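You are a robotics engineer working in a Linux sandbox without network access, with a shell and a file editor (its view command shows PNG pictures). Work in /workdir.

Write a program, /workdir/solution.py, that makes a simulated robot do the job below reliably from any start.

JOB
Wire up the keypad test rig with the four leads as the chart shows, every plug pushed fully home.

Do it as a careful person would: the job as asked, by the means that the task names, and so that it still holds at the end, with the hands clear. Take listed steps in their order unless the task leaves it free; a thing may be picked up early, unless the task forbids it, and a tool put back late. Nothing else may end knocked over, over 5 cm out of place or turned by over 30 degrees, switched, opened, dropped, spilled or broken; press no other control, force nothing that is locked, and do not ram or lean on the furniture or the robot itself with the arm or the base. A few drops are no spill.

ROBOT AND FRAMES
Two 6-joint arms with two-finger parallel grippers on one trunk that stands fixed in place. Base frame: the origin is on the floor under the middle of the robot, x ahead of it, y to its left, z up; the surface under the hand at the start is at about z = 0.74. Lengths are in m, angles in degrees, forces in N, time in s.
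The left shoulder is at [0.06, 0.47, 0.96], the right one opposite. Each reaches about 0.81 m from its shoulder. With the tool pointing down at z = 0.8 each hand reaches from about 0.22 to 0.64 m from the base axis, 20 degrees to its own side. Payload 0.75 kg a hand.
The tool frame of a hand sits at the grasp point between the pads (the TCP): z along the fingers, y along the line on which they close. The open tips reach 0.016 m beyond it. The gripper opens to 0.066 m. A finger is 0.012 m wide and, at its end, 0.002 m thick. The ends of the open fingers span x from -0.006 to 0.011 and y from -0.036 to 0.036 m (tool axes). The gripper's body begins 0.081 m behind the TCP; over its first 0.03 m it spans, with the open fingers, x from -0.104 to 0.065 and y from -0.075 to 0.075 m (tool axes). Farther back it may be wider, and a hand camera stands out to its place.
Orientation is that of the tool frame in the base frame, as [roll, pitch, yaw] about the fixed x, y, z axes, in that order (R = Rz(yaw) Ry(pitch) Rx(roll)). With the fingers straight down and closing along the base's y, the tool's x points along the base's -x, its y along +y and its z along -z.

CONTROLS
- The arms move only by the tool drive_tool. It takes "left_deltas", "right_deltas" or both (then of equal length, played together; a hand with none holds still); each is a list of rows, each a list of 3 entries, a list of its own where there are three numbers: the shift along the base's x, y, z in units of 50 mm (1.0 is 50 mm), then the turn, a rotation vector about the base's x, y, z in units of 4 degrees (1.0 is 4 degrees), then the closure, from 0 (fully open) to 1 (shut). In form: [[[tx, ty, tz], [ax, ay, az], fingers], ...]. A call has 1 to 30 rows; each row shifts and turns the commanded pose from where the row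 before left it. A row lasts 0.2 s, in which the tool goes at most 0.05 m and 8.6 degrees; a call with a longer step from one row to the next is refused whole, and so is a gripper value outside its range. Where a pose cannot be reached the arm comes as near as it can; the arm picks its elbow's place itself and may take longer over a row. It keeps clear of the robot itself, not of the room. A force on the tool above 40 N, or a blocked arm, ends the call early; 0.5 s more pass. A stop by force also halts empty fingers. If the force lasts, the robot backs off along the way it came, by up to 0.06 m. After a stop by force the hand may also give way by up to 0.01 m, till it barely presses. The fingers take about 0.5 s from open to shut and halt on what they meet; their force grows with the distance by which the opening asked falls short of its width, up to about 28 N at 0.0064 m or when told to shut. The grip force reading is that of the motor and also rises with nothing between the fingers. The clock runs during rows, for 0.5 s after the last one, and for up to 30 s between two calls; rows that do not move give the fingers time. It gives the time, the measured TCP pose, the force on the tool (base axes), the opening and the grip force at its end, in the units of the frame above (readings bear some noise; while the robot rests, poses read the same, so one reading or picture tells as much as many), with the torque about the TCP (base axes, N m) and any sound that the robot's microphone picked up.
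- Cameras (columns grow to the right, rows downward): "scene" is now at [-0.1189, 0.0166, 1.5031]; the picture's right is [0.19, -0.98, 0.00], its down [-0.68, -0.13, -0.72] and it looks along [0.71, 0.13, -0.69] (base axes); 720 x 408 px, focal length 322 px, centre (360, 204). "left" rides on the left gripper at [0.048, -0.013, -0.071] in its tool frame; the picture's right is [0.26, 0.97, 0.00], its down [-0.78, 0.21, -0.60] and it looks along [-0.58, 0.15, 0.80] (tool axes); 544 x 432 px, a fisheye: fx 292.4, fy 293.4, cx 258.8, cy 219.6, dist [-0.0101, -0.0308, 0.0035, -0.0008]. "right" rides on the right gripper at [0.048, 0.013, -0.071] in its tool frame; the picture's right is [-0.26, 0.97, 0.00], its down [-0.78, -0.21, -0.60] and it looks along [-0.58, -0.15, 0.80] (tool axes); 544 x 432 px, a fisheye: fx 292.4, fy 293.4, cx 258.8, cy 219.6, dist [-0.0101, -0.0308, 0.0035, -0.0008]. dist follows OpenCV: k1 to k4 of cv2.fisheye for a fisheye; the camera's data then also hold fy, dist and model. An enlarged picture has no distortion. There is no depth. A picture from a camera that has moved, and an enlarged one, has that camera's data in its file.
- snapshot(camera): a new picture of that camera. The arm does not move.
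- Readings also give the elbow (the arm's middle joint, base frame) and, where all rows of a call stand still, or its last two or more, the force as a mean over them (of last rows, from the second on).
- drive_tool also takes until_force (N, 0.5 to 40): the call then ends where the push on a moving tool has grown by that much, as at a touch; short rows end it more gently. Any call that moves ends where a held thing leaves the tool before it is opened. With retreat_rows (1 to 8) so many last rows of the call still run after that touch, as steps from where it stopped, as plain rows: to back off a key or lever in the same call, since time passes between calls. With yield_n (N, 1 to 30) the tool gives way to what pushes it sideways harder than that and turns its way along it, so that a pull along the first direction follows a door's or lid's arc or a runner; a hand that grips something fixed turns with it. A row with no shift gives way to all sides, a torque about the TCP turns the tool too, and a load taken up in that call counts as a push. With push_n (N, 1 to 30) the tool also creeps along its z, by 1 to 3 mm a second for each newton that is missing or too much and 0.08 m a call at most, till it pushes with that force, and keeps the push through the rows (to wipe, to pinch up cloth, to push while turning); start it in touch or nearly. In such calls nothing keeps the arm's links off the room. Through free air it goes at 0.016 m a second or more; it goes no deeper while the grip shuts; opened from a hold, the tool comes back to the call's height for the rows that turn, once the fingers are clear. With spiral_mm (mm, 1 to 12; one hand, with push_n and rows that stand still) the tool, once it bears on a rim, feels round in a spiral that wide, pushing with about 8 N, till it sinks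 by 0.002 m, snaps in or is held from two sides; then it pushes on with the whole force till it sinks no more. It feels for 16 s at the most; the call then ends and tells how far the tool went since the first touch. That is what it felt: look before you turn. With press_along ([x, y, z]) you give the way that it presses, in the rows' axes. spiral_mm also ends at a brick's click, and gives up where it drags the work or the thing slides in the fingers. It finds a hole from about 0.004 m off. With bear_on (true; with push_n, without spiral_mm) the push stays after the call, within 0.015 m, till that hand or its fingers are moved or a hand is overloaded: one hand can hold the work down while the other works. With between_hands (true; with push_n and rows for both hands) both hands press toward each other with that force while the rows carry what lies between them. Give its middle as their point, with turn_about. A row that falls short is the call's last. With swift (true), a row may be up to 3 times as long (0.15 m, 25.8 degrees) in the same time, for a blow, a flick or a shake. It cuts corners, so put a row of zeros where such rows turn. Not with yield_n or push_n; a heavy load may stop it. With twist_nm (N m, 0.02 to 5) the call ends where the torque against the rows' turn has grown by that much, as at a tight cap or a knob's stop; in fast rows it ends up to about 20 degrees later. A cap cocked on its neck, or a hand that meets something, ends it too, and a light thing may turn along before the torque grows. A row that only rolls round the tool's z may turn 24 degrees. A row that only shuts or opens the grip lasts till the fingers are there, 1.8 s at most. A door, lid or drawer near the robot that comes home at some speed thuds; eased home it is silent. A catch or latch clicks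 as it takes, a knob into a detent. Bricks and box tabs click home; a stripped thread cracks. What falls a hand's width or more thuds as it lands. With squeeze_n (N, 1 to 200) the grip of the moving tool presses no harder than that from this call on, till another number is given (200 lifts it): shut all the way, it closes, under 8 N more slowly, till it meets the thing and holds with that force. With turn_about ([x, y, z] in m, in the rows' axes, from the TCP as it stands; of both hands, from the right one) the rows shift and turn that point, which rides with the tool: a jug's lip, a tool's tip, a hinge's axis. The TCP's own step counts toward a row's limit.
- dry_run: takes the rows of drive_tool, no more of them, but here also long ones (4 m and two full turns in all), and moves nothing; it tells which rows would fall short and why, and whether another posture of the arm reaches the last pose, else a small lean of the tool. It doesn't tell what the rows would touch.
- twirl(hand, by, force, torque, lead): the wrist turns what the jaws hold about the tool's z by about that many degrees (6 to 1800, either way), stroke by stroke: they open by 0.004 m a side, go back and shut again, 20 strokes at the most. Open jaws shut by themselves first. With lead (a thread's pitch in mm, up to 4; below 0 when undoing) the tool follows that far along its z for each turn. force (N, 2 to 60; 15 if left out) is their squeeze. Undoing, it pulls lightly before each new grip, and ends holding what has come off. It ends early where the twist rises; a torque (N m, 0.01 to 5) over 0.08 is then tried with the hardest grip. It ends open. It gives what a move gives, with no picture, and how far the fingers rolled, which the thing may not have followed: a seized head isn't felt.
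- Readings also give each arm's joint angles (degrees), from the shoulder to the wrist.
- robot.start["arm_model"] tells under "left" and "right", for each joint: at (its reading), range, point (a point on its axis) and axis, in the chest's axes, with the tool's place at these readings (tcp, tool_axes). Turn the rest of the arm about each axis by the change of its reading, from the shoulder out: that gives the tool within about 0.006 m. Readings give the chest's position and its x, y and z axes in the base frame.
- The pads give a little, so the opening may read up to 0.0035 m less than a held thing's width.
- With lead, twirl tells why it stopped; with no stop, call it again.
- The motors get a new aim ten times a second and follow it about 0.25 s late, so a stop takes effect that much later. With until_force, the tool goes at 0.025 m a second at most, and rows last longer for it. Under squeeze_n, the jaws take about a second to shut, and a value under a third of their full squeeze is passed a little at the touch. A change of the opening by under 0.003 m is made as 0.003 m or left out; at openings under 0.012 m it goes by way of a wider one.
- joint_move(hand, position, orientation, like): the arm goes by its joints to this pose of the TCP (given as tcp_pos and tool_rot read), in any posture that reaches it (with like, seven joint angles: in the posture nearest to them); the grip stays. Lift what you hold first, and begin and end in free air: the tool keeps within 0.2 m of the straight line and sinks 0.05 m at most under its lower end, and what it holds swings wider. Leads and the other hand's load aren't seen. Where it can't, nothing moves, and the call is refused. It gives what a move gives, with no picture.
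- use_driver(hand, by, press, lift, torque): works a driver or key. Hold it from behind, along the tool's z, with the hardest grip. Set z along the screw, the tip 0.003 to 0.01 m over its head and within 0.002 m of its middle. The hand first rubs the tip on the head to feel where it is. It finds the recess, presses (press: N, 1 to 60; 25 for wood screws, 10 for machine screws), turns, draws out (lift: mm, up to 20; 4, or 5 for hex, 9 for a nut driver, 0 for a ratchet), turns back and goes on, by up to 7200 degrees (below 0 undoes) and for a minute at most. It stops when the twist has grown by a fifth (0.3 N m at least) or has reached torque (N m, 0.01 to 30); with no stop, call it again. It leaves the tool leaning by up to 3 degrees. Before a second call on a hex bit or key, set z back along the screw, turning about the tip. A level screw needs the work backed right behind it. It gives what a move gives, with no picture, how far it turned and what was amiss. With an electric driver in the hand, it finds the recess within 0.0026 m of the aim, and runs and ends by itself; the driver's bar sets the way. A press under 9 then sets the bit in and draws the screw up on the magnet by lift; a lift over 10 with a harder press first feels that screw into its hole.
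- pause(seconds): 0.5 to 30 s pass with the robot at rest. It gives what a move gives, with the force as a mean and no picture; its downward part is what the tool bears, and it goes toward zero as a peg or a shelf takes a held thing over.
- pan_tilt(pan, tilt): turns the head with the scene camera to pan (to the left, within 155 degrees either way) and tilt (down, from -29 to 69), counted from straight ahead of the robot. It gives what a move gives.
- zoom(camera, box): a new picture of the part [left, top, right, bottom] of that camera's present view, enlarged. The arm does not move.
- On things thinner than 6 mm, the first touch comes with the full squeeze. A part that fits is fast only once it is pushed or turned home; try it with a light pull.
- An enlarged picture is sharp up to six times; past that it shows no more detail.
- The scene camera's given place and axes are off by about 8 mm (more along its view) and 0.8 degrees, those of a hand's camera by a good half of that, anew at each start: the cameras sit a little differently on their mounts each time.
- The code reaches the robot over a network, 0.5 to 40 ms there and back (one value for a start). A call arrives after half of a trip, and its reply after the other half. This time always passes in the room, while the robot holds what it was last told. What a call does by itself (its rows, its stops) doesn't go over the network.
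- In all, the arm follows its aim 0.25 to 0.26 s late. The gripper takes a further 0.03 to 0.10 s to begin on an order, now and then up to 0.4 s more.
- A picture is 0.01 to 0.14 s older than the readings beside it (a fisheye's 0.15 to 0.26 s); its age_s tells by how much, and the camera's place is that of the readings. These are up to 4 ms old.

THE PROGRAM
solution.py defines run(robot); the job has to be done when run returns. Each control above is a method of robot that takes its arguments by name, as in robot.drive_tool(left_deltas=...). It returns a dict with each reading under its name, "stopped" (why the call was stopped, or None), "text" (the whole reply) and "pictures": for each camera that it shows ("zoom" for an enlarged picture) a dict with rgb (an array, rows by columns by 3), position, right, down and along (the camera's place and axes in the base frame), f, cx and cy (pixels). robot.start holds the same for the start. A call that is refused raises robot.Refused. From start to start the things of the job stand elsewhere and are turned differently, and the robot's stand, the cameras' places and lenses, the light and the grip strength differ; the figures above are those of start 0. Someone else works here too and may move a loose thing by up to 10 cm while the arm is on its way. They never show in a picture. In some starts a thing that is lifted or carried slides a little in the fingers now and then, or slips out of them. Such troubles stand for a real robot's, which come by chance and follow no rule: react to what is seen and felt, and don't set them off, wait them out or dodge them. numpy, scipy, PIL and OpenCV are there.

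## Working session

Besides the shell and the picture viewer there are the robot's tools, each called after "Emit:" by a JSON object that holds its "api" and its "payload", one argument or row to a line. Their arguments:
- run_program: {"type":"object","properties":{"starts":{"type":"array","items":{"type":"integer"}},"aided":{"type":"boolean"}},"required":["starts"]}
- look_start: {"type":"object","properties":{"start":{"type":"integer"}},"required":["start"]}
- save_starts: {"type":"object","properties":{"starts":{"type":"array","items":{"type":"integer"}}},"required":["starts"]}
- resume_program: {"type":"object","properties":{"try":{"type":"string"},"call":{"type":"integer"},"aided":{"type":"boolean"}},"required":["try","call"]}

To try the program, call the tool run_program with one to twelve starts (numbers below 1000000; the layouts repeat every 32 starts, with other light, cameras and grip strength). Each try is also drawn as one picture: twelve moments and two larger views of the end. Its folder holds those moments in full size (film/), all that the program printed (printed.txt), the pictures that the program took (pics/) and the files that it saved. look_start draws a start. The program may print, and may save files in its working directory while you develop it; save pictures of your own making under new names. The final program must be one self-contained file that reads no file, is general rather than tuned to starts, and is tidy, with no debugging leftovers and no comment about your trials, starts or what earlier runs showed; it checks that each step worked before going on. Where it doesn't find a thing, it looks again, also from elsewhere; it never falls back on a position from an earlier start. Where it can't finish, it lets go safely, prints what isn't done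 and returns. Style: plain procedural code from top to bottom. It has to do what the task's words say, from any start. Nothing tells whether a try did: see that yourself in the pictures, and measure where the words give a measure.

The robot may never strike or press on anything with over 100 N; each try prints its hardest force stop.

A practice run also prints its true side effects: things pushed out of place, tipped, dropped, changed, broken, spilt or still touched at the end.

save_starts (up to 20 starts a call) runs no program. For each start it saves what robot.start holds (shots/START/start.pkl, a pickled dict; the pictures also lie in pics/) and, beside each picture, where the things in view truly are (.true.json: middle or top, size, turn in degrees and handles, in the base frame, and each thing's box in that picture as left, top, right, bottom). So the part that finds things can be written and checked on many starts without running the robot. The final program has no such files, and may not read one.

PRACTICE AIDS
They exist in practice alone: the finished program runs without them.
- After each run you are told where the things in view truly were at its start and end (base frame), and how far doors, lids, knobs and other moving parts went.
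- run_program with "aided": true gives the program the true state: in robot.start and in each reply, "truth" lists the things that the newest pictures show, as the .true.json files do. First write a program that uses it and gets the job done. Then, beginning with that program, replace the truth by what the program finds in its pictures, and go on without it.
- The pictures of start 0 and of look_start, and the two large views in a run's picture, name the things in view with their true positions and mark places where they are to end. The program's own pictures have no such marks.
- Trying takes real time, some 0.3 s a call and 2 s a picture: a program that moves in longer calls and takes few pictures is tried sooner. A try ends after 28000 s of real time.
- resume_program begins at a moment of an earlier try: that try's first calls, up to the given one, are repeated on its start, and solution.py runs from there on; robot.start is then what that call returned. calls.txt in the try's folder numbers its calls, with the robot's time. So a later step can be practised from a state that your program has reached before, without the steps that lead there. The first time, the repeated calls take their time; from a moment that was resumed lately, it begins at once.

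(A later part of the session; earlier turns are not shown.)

View /tmp/m.png

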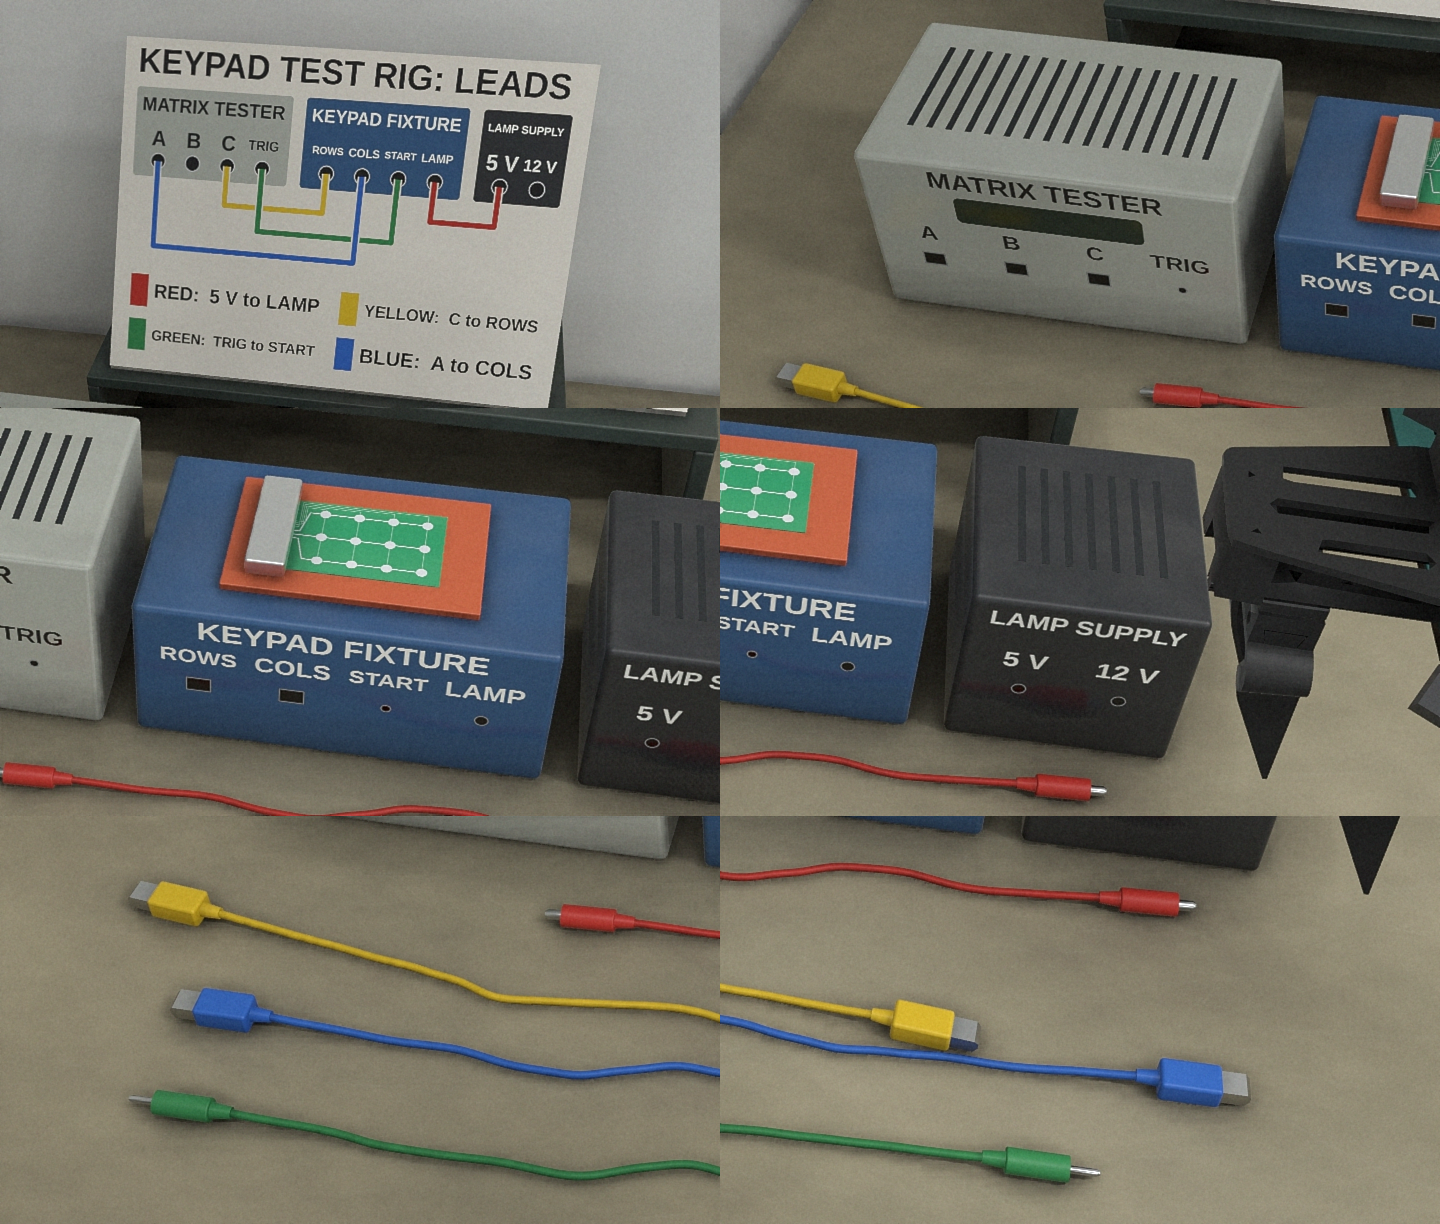

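```bash
cd /workdir; python3 -c "
import json,pickle
for i in range(16):
    seen={}
    for c in ('scene','left','right'):
        for t in json.load(open(f'shots/{i}/pics/000_{c}.true.json'))['things']:
            if 'plug' in t['name']: seen[(t['name'][0],tuple(t['centre']))]=t
    print(i,' '.join('%s(%d,%d,%d|%d,%d)'%(k[0],*[round(1000*v) for v in k[1][:2]],round(1000*k[1][2]-740),t['yaw'],t['tilt']) for k,t in sorted(seen.items(),key=lambda a:(a[0][0],-a[0][1][1]))))
for i in range(16):
    s=pickle.load(open(f'shots/{i}/start.pkl','rb'))
    p=s['pictures']; print(i,s['head pan, tilt'],p['scene']['position'],p['scene']['f'],p['left']['f'],p['right']['f'],p['left']['cx'],p['left']['cy'],s['left_tcp_pos'],s['right_tcp_pos'])
"; cat shots/3/pics/000_scene.true.json | head -c 600
```

```text
0 b(386,395,6|0,90) b(390,-151,6|-179,90) g(330,394,6|1,90) g(336,-84,6|-179,90) r(476,230,6|3,90) r(493,-133,6|-177,90) y(448,446,6|-6,90) y(400,-28,6|175,90)
1 b(321,480,6|0,90) b(317,-67,6|180,90) g(332,340,6|2,90) g(346,-138,6|-178,90) r(464,215,6|5,90) r(498,-147,6|-175,90) y(402,321,6|7,90) y(463,-152,6|-173,90)
2 b(297,330,6|6,90) b(351,-214,6|-174,90) g(355,352,6|9,90) g(430,-120,6|-171,90) r(455,303,6|5,90) r(499,-57,6|-173,90) y(509,269,6|-9,90) y(435,-202,6|176,90)
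3 b(261,459,6|0,90) b(263,-88,6|-180,90) g(372,381,6|1,90) g(378,-97,6|-179,90) r(395,450,6|5,90) r(414,88,6|-170,90) y(436,372,6|-4,90) y(410,-104,6|177,90)
4 b(403,409,6|9,90) b(477,-127,6|-166,90) g(363,357,6|-3,90) g(339,-120,6|177,90) r(458,312,6|-1,90) r(419,-49,6|171,88) y(400,277,6|-3,90) y(376,-199,6|177,90)
5 b(264,366,6|3,90) b(297,-180,6|-177,90) g(373,330,6|-2,90) g(356,-148,6|178,90) r(432,209,6|-5,90) r(401,-153,6|175,90) y(490,310,6|-3,90) y(462,-166,6|177,90)
6 b(277,327,6|1,90) b(291,-219,6|-179,90) g(441,353,6|6,90) g(487,-123,6|-174,90) r(372,235,6|8,90) r(427,-123,6|-173,90) y(413,259,6|21,90) y(388,-198,6|-160,90)
7 b(282,544,6|-1,90) b(276,-3,6|179,90) g(385,346,6|-11,90) g(295,-124,6|169,90) r(406,268,6|14,89) r(408,-90,6|166,90) y(435,354,6|-5,90) y(365,-115,6|179,90)
8 b(310,336,6|12,90) b(419,-200,6|-168,90) g(309,462,6|-161,90) g(335,-9,6|1,90) r(490,332,6|-9,90) r(431,-27,6|171,90) y(417,394,6|-4,90) y(356,-77,7|162,88)
9 b(311,412,6|-6,90) b(255,-132,6|174,90) g(349,378,6|7,90) g(408,-96,6|-173,90) r(405,268,6|7,90) r(449,-93,6|-173,90) y(334,223,6|0,90) y(335,-254,6|-180,90)
10 b(291,265,6|-3,90) b(265,-281,6|177,90) g(470,268,6|-1,90) g(357,-193,6|166,90) r(480,187,6|-5,90) r(416,-170,6|174,90) y(405,282,6|-6,90) y(474,-181,6|-175,90)
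11 b(274,310,6|2,90) b(292,-238,6|-178,90) g(306,373,6|-5,90) g(339,-102,6|-176,90) r(419,242,6|4,90) r(443,-120,6|-176,90) y(360,268,6|-2,90) y(346,-209,6|178,90)
12 b(376,442,6|-9,90) b(287,-98,6|171,90) g(423,263,6|6,90) g(463,-213,6|-175,90) r(392,167,6|13,90) r(415,-194,6|178,90) y(389,255,6|-6,90) y(350,-221,6|175,90)
13 b(361,344,6|-1,90) b(318,-200,6|175,90) g(376,418,6|1,90) g(384,-60,6|-179,90) r(425,357,6|-2,90) r(413,-6,6|178,90) y(322,426,6|3,90) y(345,-47,7|-168,88)
14 b(225,486,6|3,90) b(253,-60,6|-177,90) g(363,509,6|-5,90) g(324,33,6|175,90) r(393,337,6|8,90) r(383,-22,6|170,90) y(361,320,6|5,90) y(444,-145,6|-170,90)
15 b(350,501,6|-2,90) b(333,-46,6|178,90) g(484,310,6|-8,90) g(411,-162,6|171,90) r(503,240,6|-7,90) r(495,-123,6|-176,90) y(370,430,6|3,90) y(399,-46,6|-177,90)
0 [10.7, 44.0] [-0.1189  0.0166  1.5031] 322.1 292.4 292.4 258.8 219.6 [0.3222, 0.2665, 1.0736] [0.2862, -0.0266, 1.0456]
1 [3.8, 52.2] [-0.1259  0.0054  1.491 ] 315.8 292.4 292.4 258.8 219.6 [0.3025, 0.1849, 1.1115] [0.349, -0.0441, 1.0206]
2 [9.9, 43.9] [-0.1186  0.0154  1.5033] 338.4 292.4 292.4 258.8 219.6 [0.359, 0.2143, 1.0429] [0.2863, -0.0285, 1.07]
3 [1.8, 49.9] [-0.1232  0.0027  1.4943] 275.8 292.4 292.4 258.8 219.6 [0.3153, 0.3197, 1.0832] [0.285, 0.0274, 0.9977]
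4 [28.0, 50.2] [-0.1333  0.0392  1.4938] 273.9 292.4 292.4 258.8 219.6 [0.3187, 0.3164, 1.1226] [0.2875, -0.0023, 1.0468]
5 [4.6, 57.4] [-0.1321  0.0061  1.4838] 285.0 292.4 292.4 258.8 219.6 [0.2978, 0.1926, 1.111] [0.2793, -0.0721, 1.0488]
6 [8.7, 42.8] [-0.1173  0.0137  1.5052] 296.6 292.4 292.4 258.8 219.6 [0.302, 0.1857, 1.1257] [0.3375, -0.1004, 0.9995]
7 [27.6, 64.4] [-0.1486  0.0306  1.4751] 252.3 292.4 292.4 258.8 219.6 [0.3329, 0.3837, 1.0279] [0.2876, 0.0103, 1.0395]
8 [30.8, 54.0] [-0.1389  0.0405  1.4884] 278.4 292.4 292.4 258.8 219.6 [0.3349, 0.2513, 1.0866] [0.3504, -0.0202, 0.9975]
9 [15.6, 51.6] [-0.128   0.022   1.4918] 291.2 292.4 292.4 258.8 219.6 [0.3282, 0.2598, 1.0603] [0.3407, -0.0878, 0.9989]
10 [-23.0, 59.9] [-0.1408 -0.0282  1.4806] 252.2 292.4 292.4 258.8 219.6 [0.3035, 0.1837, 1.1132] [0.279, -0.074, 1.0758]
11 [11.3, 60.6] [-0.1373  0.0139  1.4797] 249.4 292.4 292.4 258.8 219.6 [0.3209, 0.27, 1.1303] [0.2866, -0.0256, 1.0476]
12 [22.8, 44.2] [-0.1245  0.0347  1.5028] 250.3 292.4 292.4 258.8 219.6 [0.3494, 0.2296, 1.0596] [0.2771, -0.0796, 1.0461]
13 [20.5, 58.7] [-0.138   0.0258  1.4822] 322.5 292.4 292.4 258.8 219.6 [0.4048, 0.362, 1.0628] [0.3483, -0.0528, 1.0238]
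14 [26.0, 53.1] [-0.1349  0.0351  1.4896] 335.6 292.4 292.4 258.8 219.6 [0.3928, 0.4117, 1.093] [0.2873, 0.0007, 1.0294]
15 [21.6, 62.3] [-0.1429  0.0253  1.4777] 257.5 292.4 292.4 258.8 219.6 [0.3429, 0.2395, 1.0364] [0.3435, -0.0752, 0.9991]
{"time_s": 0.0, "things": [{"name": "red lead", "centre": [0.402, 0.269, 0.743], "corners": [[0.397, 0.429, 0.746], [0.411, 0.109, 0.746], [0.411, 0.109, 0.746], [0.397, 0.429, 0.746]], "top_z": 0.746, "box": [236, 227, 332, 232]}, {"name": "red plug", "centre": [0.395, 0.45, 0.746], "size": [0.012, 0.012, 0.048], "yaw": 5.0, "tilt": 90, "foot_top_z": [0.74, 0.752], "box": [221, 227, 236, 231]}, {"name": "red plug", "centre": [0.414, 0.088, 0.746], "size": [0.012, 0.012, 0.048], "yaw": -170.0, "tilt": 90, "foot_top_z": [0.74, 0.752], "box": [332, 224, 346, 229]}, {"name": "yellow lead", "centr
```

```bash
cd /workdir; mkdir -p dev; cat > dev/u.py <<'EOF'
import json,numpy as np,cv2
from PIL import Image
def load(path):
    p=json.load(open(path.replace('.png','.json')))
    for k in('position','right','down','along','dist'):
        if k in p: p[k]=np.array(p[k])
    p['rgb']=np.array(Image.open(path).convert('RGB'))
    return p
def ray(p,u,v):
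    d=p['right']*(u-p['cx'])/p['f']+p['down']*(v-p['cy'])/p['f']+p['along']
    return d/np.linalg.norm(d)
def onz(p,u,v,z=0.74):
    d=ray(p,u,v); return p['position']+d*(z-p['position'][2])/d[2]
def montage(fs,out='/tmp/m.png',cols=2,scale=1):
    ims=[Image.open(f).convert('RGB') if isinstance(f,str) else Image.fromarray(f) for f in fs]
    ims=[i.resize((int(i.width*scale),int(i.height*scale)),Image.LANCZOS) for i in ims]
    w=max(i.width for i in ims);h=max(i.height for i in ims)
    W=Image.new('RGB',(w*cols,h*((len(ims)+cols-1)//cols)))
    for i,m in enumerate(ims): W.paste(m,((i%cols)*w,(i//cols)*h))
    W.save(out)
EOF
python3 -c "
import sys;sys.path.insert(0,'dev')
from u import *
np.set_printoptions(precision=4,suppress=True)
def face(f,bl,br,pts):
    p=load('runs/003_start0/pics/'+f)
    a=onz(p,*bl);b=onz(p,*br);print(a,b,np.linalg.norm(a-b))
    n=np.cross(b-a,[0,0,1])
    for q in pts:
        d=ray(p,*q);x=p['position']+d*((a-p['position'])@n)/(d@n);print('   ',x)
face('004_zoom.png',(174,297),(526,342),[(215,258),(296,268),(378,279),(462,290),(136,154),(544,197)])
face('005_zoom.png',(139,316),(540,368),[(198,276),(291,288),(385,300),(481,312),(133,197),(561,245)])
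face('006_zoom.png',(227,321),(442,349),[(298,280),(398,293),(254,183),(490,216)])
"
```

```text
[0.5393 0.4278 0.74  ] [0.5435 0.198  0.74  ] 0.22984853776707123
    [0.5399 0.3931 0.7812]
    [0.5409 0.341  0.7813]
    [0.5418 0.2889 0.7806]
    [0.5428 0.2362 0.7801]
    [0.5393 0.4274 0.8622]
    [0.5437 0.1827 0.8659]
[0.5431 0.1758 0.74  ] [ 0.5468 -0.0553  0.74  ] 0.23116344216121923
    [0.5437 0.141  0.7804]
    [0.5445 0.0882 0.7802]
    [0.5453 0.0355 0.7801]
    [ 0.5462 -0.0176  0.7802]
    [0.5431 0.1769 0.8367]
    [ 0.5467 -0.0528  0.8396]
[ 0.5457 -0.0781  0.74  ] [ 0.5475 -0.196   0.74  ] 0.11794181725792464
    [ 0.5461 -0.1101  0.7813]
    [ 0.547  -0.1633  0.781 ]
    [ 0.5456 -0.0753  0.8508]
    [ 0.5474 -0.1951  0.8476]
```

```bash
cd /workdir; cat > dev/kin.py <<'EOF'
import pickle,numpy as np
from scipy.spatial.transform import Rotation as Ro
S=pickle.load(open('/workdir/shots/0/start.pkl','rb'))
IDX=[0,1,3,4,5,6]
def fk(hand,q,full=False):
    m=S['arm_model'][hand]
    R=np.eye(3);t=np.zeros(3);ax=[];pt=[]
    for i in IDX:
        a=np.array(m['axis'][i]);a=a/np.linalg.norm(a);p=np.array(m['point'][i])
        ax.append(R@a);pt.append(R@p+t+[0,0,.96])
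        Ri=Ro.from_rotvec(a*np.radians(q[i]-m['at'][i])).as_matrix()
        t=t+R@(p-Ri@p);R=R@Ri
    P=R@np.array(m['tcp'])+t+[0,0,.96];T=R@np.array(m['tool_axes']).T
    if full: return P,T,np.array(ax),np.array(pt)
    return P,T
def ik(hand,P,T,q0=None):
    m=S['arm_model'][hand]
    q=np.array(m['at'] if q0 is None else q0,float)
    rng=np.array(m['range'])
    for it in range(100):
        p,R,ax,pt=fk(hand,q,True)
        e=np.r_[P-p,0.2*Ro.from_matrix(T@R.T).as_rotvec()]
        if np.linalg.norm(e)<2e-4: return q,True
        J=np.r_[np.cross(ax,p-pt).T,0.2*ax.T]
        d=J.T@np.linalg.solve(J@J.T+1e-4*np.eye(6),e)
        d*=min(1,0.3/np.abs(d).max())
        q[IDX]+=np.degrees(d);q=np.clip(q,rng[:,0],rng[:,1])
    return q,False
def tool(yaw,tilt,roll=0):
    # plug axis heading yaw (0=+x); tilt of fingers toward plug tip
    R0=np.array([[-1,0,0],[0,1,0],[0,0,-1.]])
    return Ro.from_euler('z',yaw,degrees=True).as_matrix()@Ro.from_euler('x',roll,degrees=True).as_matrix()@Ro.from_euler('y',-tilt,degrees=True).as_matrix()@R0
if __name__=='__main__':
    np.set_printoptions(precision=1,suppress=True,linewidth=200)
    print(tool(0,30)[:,2])
    for tilt in (0,15,30,45):
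        print('tilt',tilt)
        for y in (.45,.39,.29,.236,.14,.088,.036,-.018,-.06,-.11,-.16):
            print(y,*[ (q if ok else '-') for q,ok in [ik(h,np.array([.53,y,.78]),tool(0,tilt)) for h in('left','right')]])
    for tilt in (0,15,30,45):
      for yaw,ys in ((90,(.15,.2,.3,.4,.55)),(-90,(.1,.05,0,-.05,-.1,-.15,-.2,-.3))):
        print('pick tilt',tilt,'yaw',yaw,ys)
        for x in (.22,.3,.4,.5):
            print(x,*[''.join((h[0]+'%3d'%q[3] if ok else '   .') for h in('left','right') for q,ok in [ik(h,np.array([x,y,.746]),tool(yaw,tilt))])+' |' for y in ys])
EOF
python3 dev/kin.py
```

```text
[ 0.5  0.  -0.9]
tilt 0
0.45 [ 2.4 37.8  0.  89.2  0.  53.   2.4] -
0.39 [ 9.7 38.8  0.  87.3  0.  53.9  9.6] -
0.29 [20.9 43.1  0.  78.7  0.  58.2 20.9] -
0.236 [26.5 47.1  0.  71.   0.  62.  26.4] -
0.14 [35.1 58.5  0.  48.2  0.  73.3 35. ] -
0.088 - -
0.036 - -
-0.018 - -
-0.06 - -
-0.11 - [37.4 64.9  0.  35.4  0.  79.7 37.4]
-0.16 - [33.4 55.4  0.  54.4  0.  70.2 33.3]
tilt 15
0.45 [  2.7  31.3   0.  103.7  -1.4  30.    3.8] -
0.39 [ 10.8  32.3   0.  101.8  -5.3  31.3  15. ] -
0.29 [23.3 36.4  0.  93.7 -9.9 36.5 30.5] -
0.236 [ 29.2  40.    0.   86.6 -11.1  40.8  36.8] -
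0.14 [ 38.3  49.3   0.   68.1 -11.8  51.4  44.7] -
0.088 [ 42.4  57.    0.   52.7 -11.6  59.7  47.3] -
0.036 - -
-0.018 - -
-0.06 - [ 44.4  62.9   0.   40.8 -11.4  66.   48.1]
-0.11 - [ 40.7  53.3   0.   59.9 -11.7  55.9  46.3]
-0.16 - [ 36.5  47.    0.   72.6 -11.8  48.9  43.4]
tilt 30
0.45 [  3.1  28.3   0.  115.8 -14.1   6.2  16.6] -
0.39 [ 12.2  29.2   0.  113.8 -38.6   9.7  48.8] -
0.29 [ 25.9  33.1   0.  105.6 -43.1  18.6  64.3] -
0.236 [ 32.3  36.5   0.   98.6 -40.5  24.2  66.6] -
0.14 [ 41.7  44.9   0.   81.3 -34.8  35.6  67.1] -
0.088 [ 45.9  51.2   0.   68.4 -31.7  43.1  66. ] -
0.036 [ 49.5  59.9   0.   50.7 -28.6  52.5  63.8] -
-0.018 - [ 50.7  64.2   0.   42.  -27.5  56.9  62.4]
-0.06 - [ 47.9  55.5   0.   59.7 -30.   47.8  65. ]
-0.11 - [ 44.2  48.4   0.   74.3 -33.   39.8  66.6]
-0.16 - [ 39.9  42.9   0.   85.5 -36.   33.   67.3]
tilt 45
0.45 [  3.5  29.5   0.  124.8   7.4 -19.4  -4.6] -
0.39 [  13.7   30.3    0.   122.8 -150.4   19.7  161.6] -
0.29 [  28.7   33.8    0.   114.3 -114.2   21.8  137. ] -
0.236 [ 35.4  36.9   0.  107.2 -97.2  24.4 124.6] -
0.14 [ 45.1  44.5   0.   90.2 -73.1  31.5 105.7] -
0.088 [ 49.3  50.1   0.   78.1 -63.2  36.9  97.1] -
0.036 [ 52.8  57.4   0.   62.6 -54.7  43.6  88.6] -
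-0.018 [ 56.   69.4   0.   37.7 -46.3  54.1  77.9] [ 54.   60.6   0.   56.  -52.   46.5  85.5]
-0.06 - [ 51.3  53.7   0.   70.4 -58.5  40.3  92.6]
-0.11 - [ 47.6  47.5   0.   83.6 -67.2  34.5 100.7]
-0.16 - [ 43.3  42.6   0.   94.3 -77.5  29.8 109.3]
pick tilt 0 yaw 90 (0.15, 0.2, 0.3, 0.4, 0.55)
0.22 l118   . | l128   . | l145   . | l157   . | l156   . |
0.3 l108   . | l117   . | l133   . | l142   . | l141   . |
0.4 l 90   . | l 99   . | l113   . | l121   . | l120   . |
0.5 l 63   . | l 74   . | l 88   . | l 96   . | l 96   . |
pick tilt 0 yaw -90 (0.1, 0.05, 0, -0.05, -0.1, -0.15, -0.2, -0.3)
0.22 l107r 35 | l 95r 63 | l 81r 81 | l 63r 95 | l 35r107 |    .r118 |    .r128 |    .r145 |
0.3 l 97   . | l 85r 49 | l 69r 70 | l 49r 85 |    .r 97 |    .r108 |    .r117 |    .r133 |
0.4 l 79   . | l 64   . | l 44r 44 |    .r 64 |    .r 79 |    .r 90 |    .r 99 |    .r113 |
0.5 l 47   . |    .   . |    .   . |    .   . |    .r 47 |    .r 63 |    .r 74 |    .r 88 |
pick tilt 15 yaw 90 (0.15, 0.2, 0.3, 0.4, 0.55)
0.22 l107r 36 | l118   . | l137   . | l152   . | l159   . |
0.3 l 97   . | l108   . | l125   . | l138   . | l144   . |
0.4 l 78   . | l 89   . | l106   . | l117   . | l122   . |
0.5 l 47   . | l 62   . | l 82   . | l 93   . | l 97   . |
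pick tilt 15 yaw -90 (0.1, 0.05, 0, -0.05, -0.1, -0.15, -0.2, -0.3)
0.22 l119   . | l108r 34 | l 95r 62 | l 81r 80 | l 64r 94 | l 36r107 |    .r118 |    .r137 |
0.3 l108   . | l 98   . | l 85r 48 | l 70r 69 | l 49r 84 |    .r 97 |    .r108 |    .r125 |
0.4 l 90   . | l 79   . | l 65   . | l 45r 43 |    .r 64 |    .r 78 |    .r 89 |    .r106 |
0.5 l 63   . | l 48   . |    .   . |    .   . |    .   . |    .r 47 |    .r 62 |    .r 82 |
pick tilt 30 yaw 90 (0.15, 0.2, 0.3, 0.4, 0.55)
0.22 l 94r 62 | l107   . | l128   . | l145   . |    .   . |
0.3 l 84r 48 | l 97   . | l117   . | l132   . | l143   . |
0.4 l 64   . | l 78   . | l 99   . | l112   . | l122   . |
0.5    .   . | l 47   . | l 73   . | l 88   . | l 97   . |
pick tilt 30 yaw -90 (0.1, 0.05, 0, -0.05, -0.1, -0.15, -0.2, -0.3)
0.22 l128   . | l118   . | l107   . | l 94r 62 | l 80r 80 | l 62r 94 |    .r107 |    .r128 |
0.3 l117   . | l108   . | l 97   . | l 84r 48 | l 69r 69 | l 48r 84 |    .r 97 |    .r117 |
0.4 l 99   . | l 89   . | l 78   . | l 64   . | l 43r 43 |    .r 64 |    .r 78 |    .r 99 |
0.5 l 73   . | l 62   . | l 47   . |    .   . |    .   . |    .   . |    .r 47 |    .r 73 |
pick tilt 45 yaw 90 (0.15, 0.2, 0.3, 0.4, 0.55)
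0.22 l 82r 76 | l 96r 57 | l118   . | l137   . |    .   . |
0.3 l 71r 64 | l 85   . | l108   . | l125   . | l140   . |
0.4 l 46   . | l 65   . | l 90   . | l106   . | l119   . |
0.5    .   . |    .   . | l 63   . | l 82   . | l 95   . |
pick tilt 45 yaw -90 (0.1, 0.05, 0, -0.05, -0.1, -0.15, -0.2, -0.3)
0.22 l134   . | l125   . | l115   . | l104   . | l 91r 64 | l 76r 82 | l 57r 96 |    .r118 |
0.3 l123   . | l114   . | l105   . | l 94   . | l 81r 51 | l 64r 71 |    .r 85 |    .r108 |
0.4 l104   . | l 96   . | l 86   . | l 75   . | l 59   . |    .r 46 |    .r 65 |    .r 90 |
0.5 l 79   . | l 70   . | l 58   . |    .   . |    .   . |    .   . |    .   . |    .r 63 |
```

```bash
cd /workdir; cat > dev/lib.py <<'EOF'
import numpy as np
from scipy.spatial.transform import Rotation as Ro
np.set_printoptions(precision=4,suppress=True,linewidth=200)
def tool(yaw,tilt,roll=0):
    R0=np.array([[-1,0,0],[0,1,0],[0,0,-1.]])
    return Ro.from_euler('z',yaw,degrees=True).as_matrix()@Ro.from_euler('x',roll,degrees=True).as_matrix()@Ro.from_euler('y',-tilt,degrees=True).as_matrix()@R0
class B: pass
G=B()
def init(robot):
    G.robot=robot;G.r=robot.start;G.grip={'left':0,'right':0}
def pose(h):
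    return np.array(G.r[h+'_tcp_pos']),Ro.from_euler('xyz',G.r[h+'_tool_rot'],degrees=True).as_matrix()
def show(h,tag=''):
    r=G.r;print(tag,'t',r['t'],r[h+'_tcp_pos'],r[h+'_tool_rot'],'F',r[h+'_contact_force'],'gap',r[h+'_finger_gap'],r[h+'_gripper_force'],r['stopped'] or '')
def rel(h,d=(0,0,0),w=(0,0,0),n=None,grip=None,still=0,step=0.03,**kw):
    if grip is not None: G.grip[h]=grip
    d=np.array(d,float);w=np.array(w,float)
    if n is None: n=max(1,int(np.ceil(max(np.linalg.norm(d)/step,np.linalg.norm(w)/6))))
    rows=[[list(d/n/0.05),list(w/n/4),G.grip[h]]]*n+[[[0,0,0],[0,0,0],G.grip[h]]]*still
    G.r=G.robot.drive_tool(**{h+'_deltas':rows},**kw);return G.r
def goto(h,P,R,**kw):
    p,r=pose(h)
    return rel(h,np.array(P)-p,Ro.from_matrix(R@r.T).as_rotvec(degrees=True),**kw)
def extra(r):
    return [l for l in r['text'].split('\n') if not l.startswith(('left_','right_','t:','chest','head pan','left joints','right joints'))]
EOF
cat > solution.py <<'EOF'
import sys; sys.path.insert(0,'/workdir/dev')
from lib import *
def run(robot):
    init(robot); h='left'
    goto(h,[0.45,0.34,0.86],tool(0,30)); show(h,'go')
    for i in range(3): rel(h); show(h,'zero')
    for i in range(6): rel(h,[0,0.001,0]); show(h,'y+1')
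    for i in range(6): rel(h,[0,-0.001,0]); show(h,'y-1')
    for i in range(6): rel(h,[0,0,0.001]); show(h,'z+1')
    for i in range(6): rel(h,[0,0,-0.001]); show(h,'z-1')
    for i in range(4): rel(h,[0.001,0,0]); show(h,'x+1')
    for i in range(4): rel(h,[-0.001,0,0]); show(h,'x-1')
    goto(h,[0.45,0.34,0.80],tool(0,30)); show(h,'go')
    robot.snapshot(camera='left')
    goto(h,[0.49,0.29,0.785],tool(0,30),grip=0.7); show(h,'go')
    robot.snapshot(camera='left')
    r=robot.zoom(camera='left',box=[200,140,320,260]);print(r['text'],{a:b for a,b in r['pictures']['zoom'].items() if a!='rgb'})
    r=robot.zoom(camera='left',box=[100,100,400,350]);print(r['text'],{a:b for a,b in r['pictures']['zoom'].items() if a!='rgb'})
    robot.snapshot(camera='scene')
    goto(h,[0.40,0.33,0.85],tool(45,30)); show(h,'go')
    goto(h,[0.386,0.37,0.80],tool(90,30)); show(h,'go')
    robot.snapshot(camera='left')
    goto(h,[0.386,0.392,0.765],tool(90,30),grip=0.5); show(h,'go')
    robot.snapshot(camera='left')
    robot.snapshot(camera='scene')
EOF
```

```text
(no output)
```

Emit:
{"api": "run_program", "payload": {
  "starts": [0]
}}

```text
start 0: the program ran to its end; ended at 35 s after 49 calls; force stops 0; side effects: none; picture: runs/004_start0/film.png
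truly, at the start (base frame, m): red lead middle [0.485, 0.048, 0.743]; red plug middle [0.476, 0.23, 0.746], turned 3.0 degrees; red plug middle [0.493, -0.133, 0.746], turned -177.0 degrees; yellow lead middle [0.424, 0.209, 0.743]; yellow plug middle [0.448, 0.446, 0.746], turned -6.0 degrees; yellow plug middle [0.4, -0.028, 0.746], turned 175.0 degrees; green lead middle [0.333, 0.155, 0.743]; green plug middle [0.33, 0.394, 0.746], turned 1.0 degrees; green plug middle [0.336, -0.084, 0.746], turned -179.0 degrees; blue lead middle [0.388, 0.122, 0.742]; blue plug middle [0.386, 0.395, 0.746], turned 0.0 degrees; blue plug middle [0.39, -0.151, 0.746], turned -179.0 degrees
truly, at the end (base frame, m): red lead middle [0.485, 0.048, 0.743]; red plug middle [0.476, 0.23, 0.746], turned 3.0 degrees; red plug middle [0.493, -0.133, 0.746], turned -177.0 degrees; yellow lead middle [0.424, 0.209, 0.743]; yellow plug middle [0.448, 0.446, 0.746], turned -6.0 degrees; yellow plug middle [0.4, -0.028, 0.746], turned 175.0 degrees; green lead middle [0.333, 0.155, 0.743]; green plug middle [0.33, 0.394, 0.746], turned 1.0 degrees; green plug middle [0.336, -0.084, 0.746], turned -179.0 degrees; blue lead middle [0.388, 0.122, 0.742]; blue plug middle [0.386, 0.395, 0.746], turned 0.0 degrees; blue plug middle [0.39, -0.151, 0.746], turned -179.0 degrees
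8] gap 0.066 0.1 
z+1 t 16.6 [0.4448, 0.3445, 0.8598] [-179.9, 29.3, -179.9] F [-2.7, 1.8, -3.4] gap 0.066 0.1 
z+1 t 17.3 [0.4444, 0.3448, 0.86] [-180.0, 29.0, -179.9] F [-2.1, 0.9, -4.6] gap 0.066 0.1 
z-1 t 18.0 [0.4446, 0.3448, 0.8602] [-180.0, 29.1, -179.9] F [-1.5, 1.5, -2.7] gap 0.066 0.1 
z-1 t 18.8 [0.445, 0.3441, 0.8603] [179.9, 29.2, 179.8] F [-1.5, 0.8, -1.1] gap 0.066 0.0 
z-1 t 19.5 [0.4461, 0.3441, 0.8606] [180.0, 29.5, 179.8] F [1.5, 0.4, 0.3] gap 0.066 0.1 
z-1 t 20.2 [0.4465, 0.3439, 0.8608] [-180.0, 29.7, 179.8] F [-0.6, 1.5, 2.4] gap 0.066 0.0 
z-1 t 20.9 [0.4473, 0.3434, 0.8618] [-179.8, 30.0, 179.9] F [1.1, 0.8, 1.7] gap 0.066 0.0 
z-1 t 21.6 [0.4473, 0.3434, 0.8618] [-179.8, 30.0, 179.9] F [-2.4, 1.7, 3.5] gap 0.066 0.0 
x+1 t 22.3 [0.4474, 0.3433, 0.8617] [-179.8, 30.0, 179.9] F [-2.4, 2.2, 4.5] gap 0.066 0.0 
x+1 t 23.1 [0.4471, 0.3433, 0.8607] [-179.8, 29.9, 179.9] F [-4.8, 2.4, 2.3] gap 0.066 0.0 
x+1 t 23.8 [0.4469, 0.3433, 0.8593] [-179.8, 29.7, 180.0] F [-7.5, 1.9, 2.0] gap 0.066 0.0 
x+1 t 24.5 [0.447, 0.3432, 0.8589] [-179.8, 29.7, 180.0] F [-7.9, 1.8, 0.9] gap 0.066 0.1 
x-1 t 25.2 [0.4472, 0.3431, 0.859] [-179.8, 29.7, 180.0] F [-8.1, 1.6, 1.6] gap 0.066 0.1 
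x-1 t 25.9 [0.4474, 0.3431, 0.8591] [-179.9, 29.7, 179.8] F [-1.6, 1.4, 1.1] gap 0.066 0.0 
x-1 t 26.6 [0.4477, 0.3432, 0.8592] [-179.9, 29.8, 179.9] F [1.8, 1.5, 1.7] gap 0.066 0.0 
x-1 t 27.3 [0.4478, 0.3433, 0.8593] [-179.8, 29.8, 180.0] F [2.7, -0.9, 0.4] gap 0.066 0.0 
go t 28.2 [0.4516, 0.34, 0.8054] [-179.5, 30.5, -179.2] F [2.3, -0.1, 3.3] gap 0.066 0.0 
go t 29.4 [0.4839, 0.2927, 0.7795] [179.6, 29.2, 179.4] F [-6.7, 4.5, 4.1] gap 0.0193 0.1 
4.35 times; it has an f, cx and cy of its own {'position': array([0.407 , 0.2793, 0.8177]), 'right': array([-0.2168,  0.9691, -0.1173]), 'down': array([0.3877, 0.1958, 0.9008]), 'along': array([ 0.896 ,  0.1498, -0.4181]), 'f': 1272.4, 'cx': 266.3, 'cy': 362.2, 'age_s': 0.168}
1.50 times; it has an f, cx and cy of its own {'position': array([0.4071, 0.2793, 0.8177]), 'right': array([-0.2173,  0.969 , -0.1175]), 'down': array([0.3877, 0.1962, 0.9007]), 'along': array([ 0.8958,  0.1502, -0.4183]), 'f': 438.6, 'cx': 291.8, 'cy': 260.2, 'age_s': 0.188}
go t 31.6 [0.4062, 0.3263, 0.8482] [178.9, 31.0, -136.2] F [7.9, -4.6, -4.1] gap 0.0193 0.0 
go t 33.7 [0.3817, 0.3704, 0.8048] [-179.7, 30.8, -90.3] F [-8.0, 3.5, 2.4] gap 0.0193 0.1 
go t 34.6 [0.3901, 0.3881, 0.7683] [-179.5, 29.6, -89.2] F [2.0, -1.9, 3.9] gap 0.0334 0.1
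```

```bash
cd /workdir; head -26 runs/004_start0/printed.txt | cut -c1-150; python3 -c "
import sys,glob;sys.path.insert(0,'dev')
from u import *
fs=sorted(glob.glob('runs/004_start0/pics/*.png'))[3:];print(fs)
montage([f for f in fs if 'scene' not in f],cols=3)
montage([np.array(Image.open(f).crop((150,50,500,330)).resize((700,560))) for f in fs if 'scene' in f],'/tmp/m2.png')
"
```

```text
go t 2.3 [0.4481, 0.3386, 0.8644] [-179.5, 30.2, 179.9] F [2.0, -0.9, 3.4] gap 0.066 0.1 
zero t 3.0 [0.4484, 0.3385, 0.8637] [-179.5, 30.4, 179.6] F [1.7, -1.2, 5.3] gap 0.066 0.0 
zero t 3.8 [0.4483, 0.3386, 0.8636] [-179.5, 30.4, 179.6] F [1.2, -1.3, 4.6] gap 0.066 0.0 
zero t 4.5 [0.4481, 0.3386, 0.8634] [-179.5, 30.4, 179.6] F [1.1, -0.7, 4.3] gap 0.066 0.0 
y+1 t 5.2 [0.448, 0.3397, 0.8629] [-179.5, 30.3, 179.7] F [0.8, -3.7, 2.1] gap 0.066 0.1 
y+1 t 5.9 [0.4479, 0.3406, 0.8626] [-179.5, 30.2, 179.9] F [-0.1, -2.6, 1.5] gap 0.066 0.1 
y+1 t 6.6 [0.4486, 0.3426, 0.8626] [-179.5, 30.3, 179.9] F [2.2, -2.3, 1.2] gap 0.066 0.1 
y+1 t 7.3 [0.4485, 0.3431, 0.8623] [-179.5, 30.2, 179.9] F [3.1, -2.8, 0.3] gap 0.066 0.0 
y+1 t 8.0 [0.4485, 0.345, 0.8614] [-179.6, 30.2, 179.9] F [2.7, -3.5, 0.1] gap 0.066 0.0 
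y+1 t 8.7 [0.4483, 0.3455, 0.8612] [-179.6, 30.1, 179.8] F [2.6, -2.7, 0.2] gap 0.066 0.1 
y-1 t 9.4 [0.4483, 0.3458, 0.8611] [-179.6, 30.1, 179.8] F [2.8, -1.4, 1.2] gap 0.066 0.0 
y-1 t 10.2 [0.4483, 0.3459, 0.861] [-179.7, 30.1, 179.7] F [1.9, -0.2, 1.3] gap 0.066 0.1 
y-1 t 10.9 [0.4483, 0.346, 0.861] [-179.7, 30.1, 179.9] F [-0.5, 1.4, 3.1] gap 0.066 0.1 
y-1 t 11.6 [0.4481, 0.3454, 0.861] [-179.6, 30.1, -180.0] F [0.8, 1.0, 2.1] gap 0.066 0.0 
y-1 t 12.3 [0.4475, 0.345, 0.8609] [-179.7, 30.1, 180.0] F [-2.7, 3.1, 3.6] gap 0.066 0.1 
y-1 t 13.0 [0.4474, 0.3441, 0.8607] [-179.6, 30.1, 180.0] F [-2.1, 2.8, 2.3] gap 0.066 0.0 
z+1 t 13.7 [0.4465, 0.3441, 0.8608] [-179.7, 29.9, -179.9] F [-5.3, 3.0, 1.6] gap 0.066 0.1 
z+1 t 14.4 [0.4459, 0.3442, 0.8603] [-179.7, 29.7, -179.7] F [-2.2, 1.9, -1.1] gap 0.066 0.1 
z+1 t 15.1 [0.4455, 0.3442, 0.8602] [-179.8, 29.6, -179.8] F [-2.8, 1.0, -2.2] gap 0.066 0.2 
z+1 t 15.8 [0.4453, 0.3445, 0.86] [-179.8, 29.4, -179.8] F [-0.9, 0.5, -3.8] gap 0.066 0.1 
z+1 t 16.6 [0.4448, 0.3445, 0.8598] [-179.9, 29.3, -179.9] F [-2.7, 1.8, -3.4] gap 0.066 0.1 
z+1 t 17.3 [0.4444, 0.3448, 0.86] [-180.0, 29.0, -179.9] F [-2.1, 0.9, -4.6] gap 0.066 0.1 
z-1 t 18.0 [0.4446, 0.3448, 0.8602] [-180.0, 29.1, -179.9] F [-1.5, 1.5, -2.7] gap 0.066 0.1 
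z-1 t 18.8 [0.445, 0.3441, 0.8603] [179.9, 29.2, 179.8] F [-1.5, 0.8, -1.1] gap 0.066 0.0 
z-1 t 19.5 [0.4461, 0.3441, 0.8606] [180.0, 29.5, 179.8] F [1.5, 0.4, 0.3] gap 0.066 0.1 
z-1 t 20.2 [0.4465, 0.3439, 0.8608] [-180.0, 29.7, 179.8] F [-0.6, 1.5, 2.4] gap 0.066 0.0 
['runs/004_start0/pics/043_left.png', 'runs/004_start0/pics/045_left.png', 'runs/004_start0/pics/046_zoom.png', 'runs/004_start0/pics/047_zoom.png', 'runs/004_start0/pics/048_scene.png', 'runs/004_start0/pics/051_left.png', 'runs/004_start0/pics/054_left.png', 'runs/004_start0/pics/055_scene.png']
```

View /tmp/m.png

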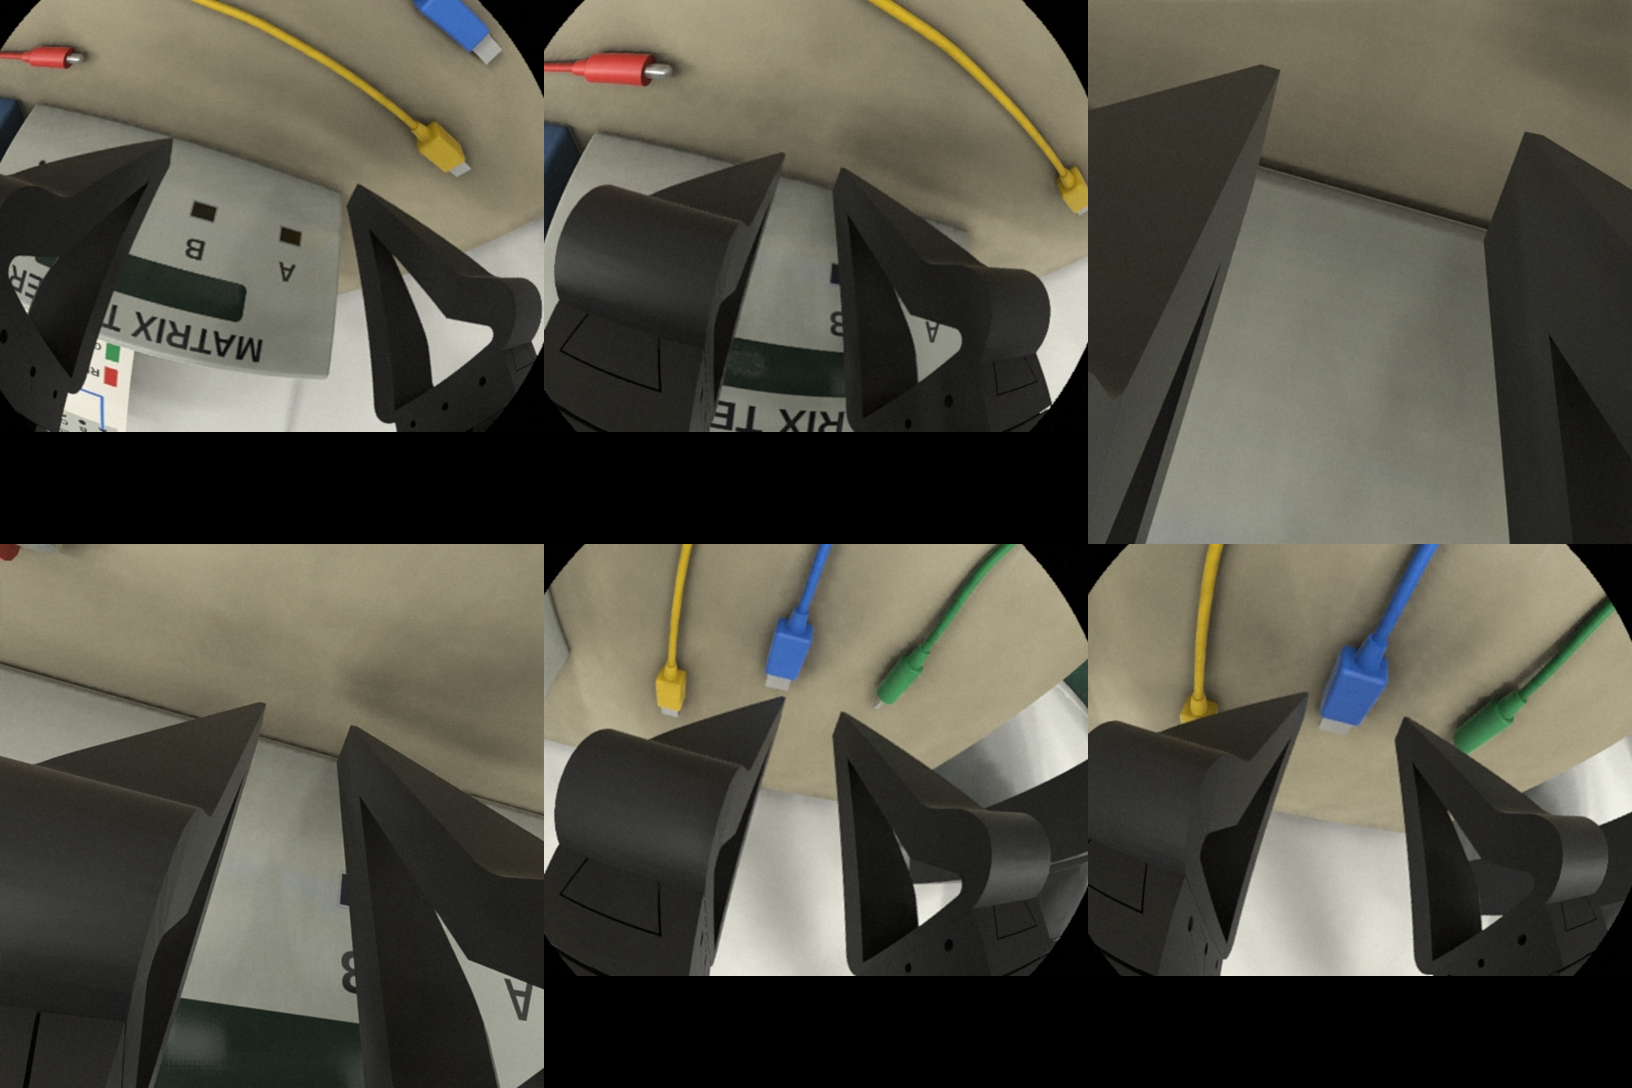

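View /tmp/m2.png

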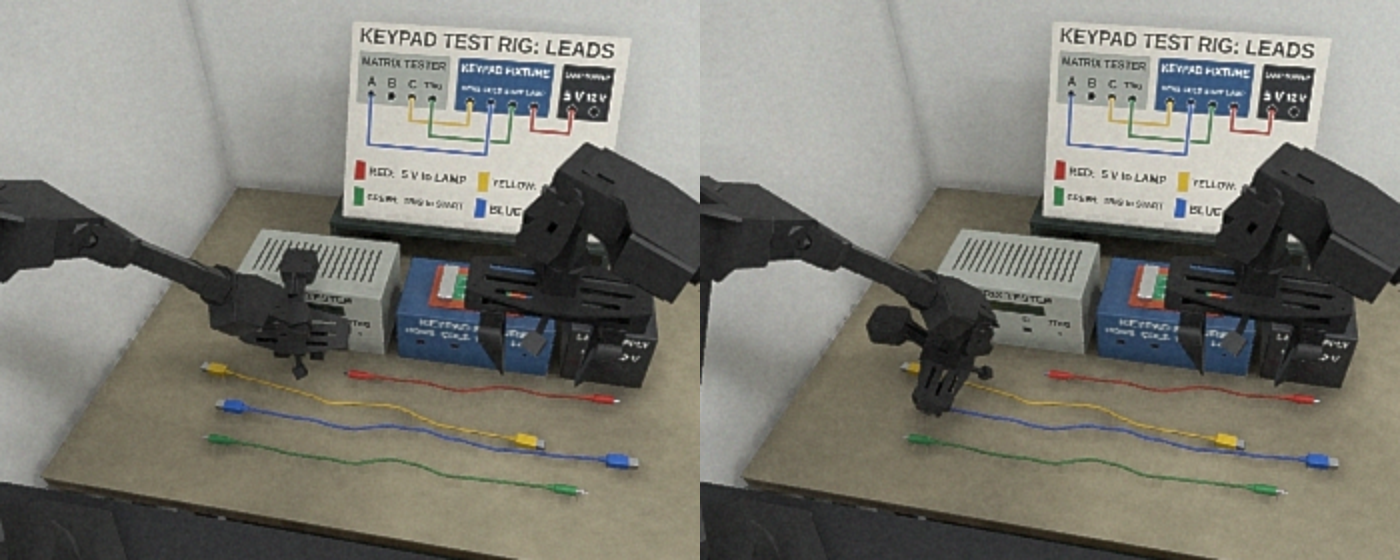

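```bash
cd /workdir; cat >> dev/lib.py <<'EOF'
def proj(p,X):
    X=np.atleast_2d(X)-p['position']
    c=np.stack([X@p['right'],X@p['down'],X@p['along']],-1)
    if p.get('model')=='fisheye':
        r=np.hypot(c[:,0],c[:,1]);th=np.arctan2(r,c[:,2]);k=p['dist']
        d=th*(1+k[0]*th**2+k[1]*th**4+k[2]*th**6+k[3]*th**8)/np.maximum(r,1e-9)
        return np.stack([p['cx']+p['f']*d*c[:,0],p['cy']+p['fy']*d*c[:,1]],-1)
    return np.stack([p['cx']+p['f']*c[:,0]/c[:,2],p['cy']+p['f']*c[:,1]/c[:,2]],-1)
def snap(c): return G.robot.snapshot(camera=c)['pictures'][c]
def zoomat(c,p,X,half):
    u,v=proj(p,X)[0];H,W=p['rgb'].shape[:2]
    if c=='scene': hw,hh=half*W/H,half
    else: hw=hh=half
    u=np.clip(u,hw,W-hw);v=np.clip(v,hh,H-hh)
    return G.robot.zoom(camera=c,box=[u-hw,v-hh,u+hw,v+hh])['pictures']['zoom']
EOF
cat > solution.py <<'EOF'
import sys; sys.path.insert(0,'/workdir/dev')
from lib import *
def run(robot):
    init(robot); h='left'
    goto('right',[0.3,-0.3,0.95],tool(0,0))
    goto(h,[0.49,0.30,0.80],tool(0,35)); show(h,'go')
    p=snap(h)
    zoomat(h,p,[0.541,0.289,0.78],60)
    goto(h,[0.49,0.245,0.80],tool(0,35)); show(h,'go')
    p=snap(h)
    zoomat(h,p,[0.541,0.236,0.78],60)
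    goto(h,[0.49,0.145,0.80],tool(0,35)); show(h,'go')
    p=snap(h)
    zoomat(h,p,[0.544,0.141,0.78],60)
    goto(h,[0.40,0.33,0.88],tool(-20,30)); show(h,'go')
    goto(h,[0.386,0.42,0.80],tool(-90,25)); show(h,'go')
    p=snap(h)
    zoomat(h,p,[0.386,0.40,0.746],70)
    goto(h,[0.386,0.395,0.80],tool(0,0)); show(h,'go')
    p=snap(h)
    zoomat(h,p,[0.386,0.395,0.746],90)
    goto(h,[0.33,0.395,0.80],tool(0,0)); show(h,'go')
    p=snap(h)
    zoomat(h,p,[0.33,0.395,0.746],90)
    goto(h,[0.476,0.23,0.80],tool(0,0)); show(h,'go')
    p=snap(h)
    zoomat(h,p,[0.476,0.23,0.746],90)
    goto(h,[0.3,0.2,1.1],tool(90,0),grip=0.7); show(h,'go')
    goto(h,[0.3,0.2,1.2],tool(90,0,-50)); show(h,'go')
    p=snap('scene')
    zoomat('scene',p,pose(h)[0],45)
    rel(h,grip=1,still=4);show(h)
    snap(h)
    goto(h,[0.3,0.2,1.2],tool(0,-50,0),grip=0.8); show(h,'go')
    p=snap('scene')
    zoomat('scene',p,pose(h)[0],45)
EOF
```

```text
(no output)
```

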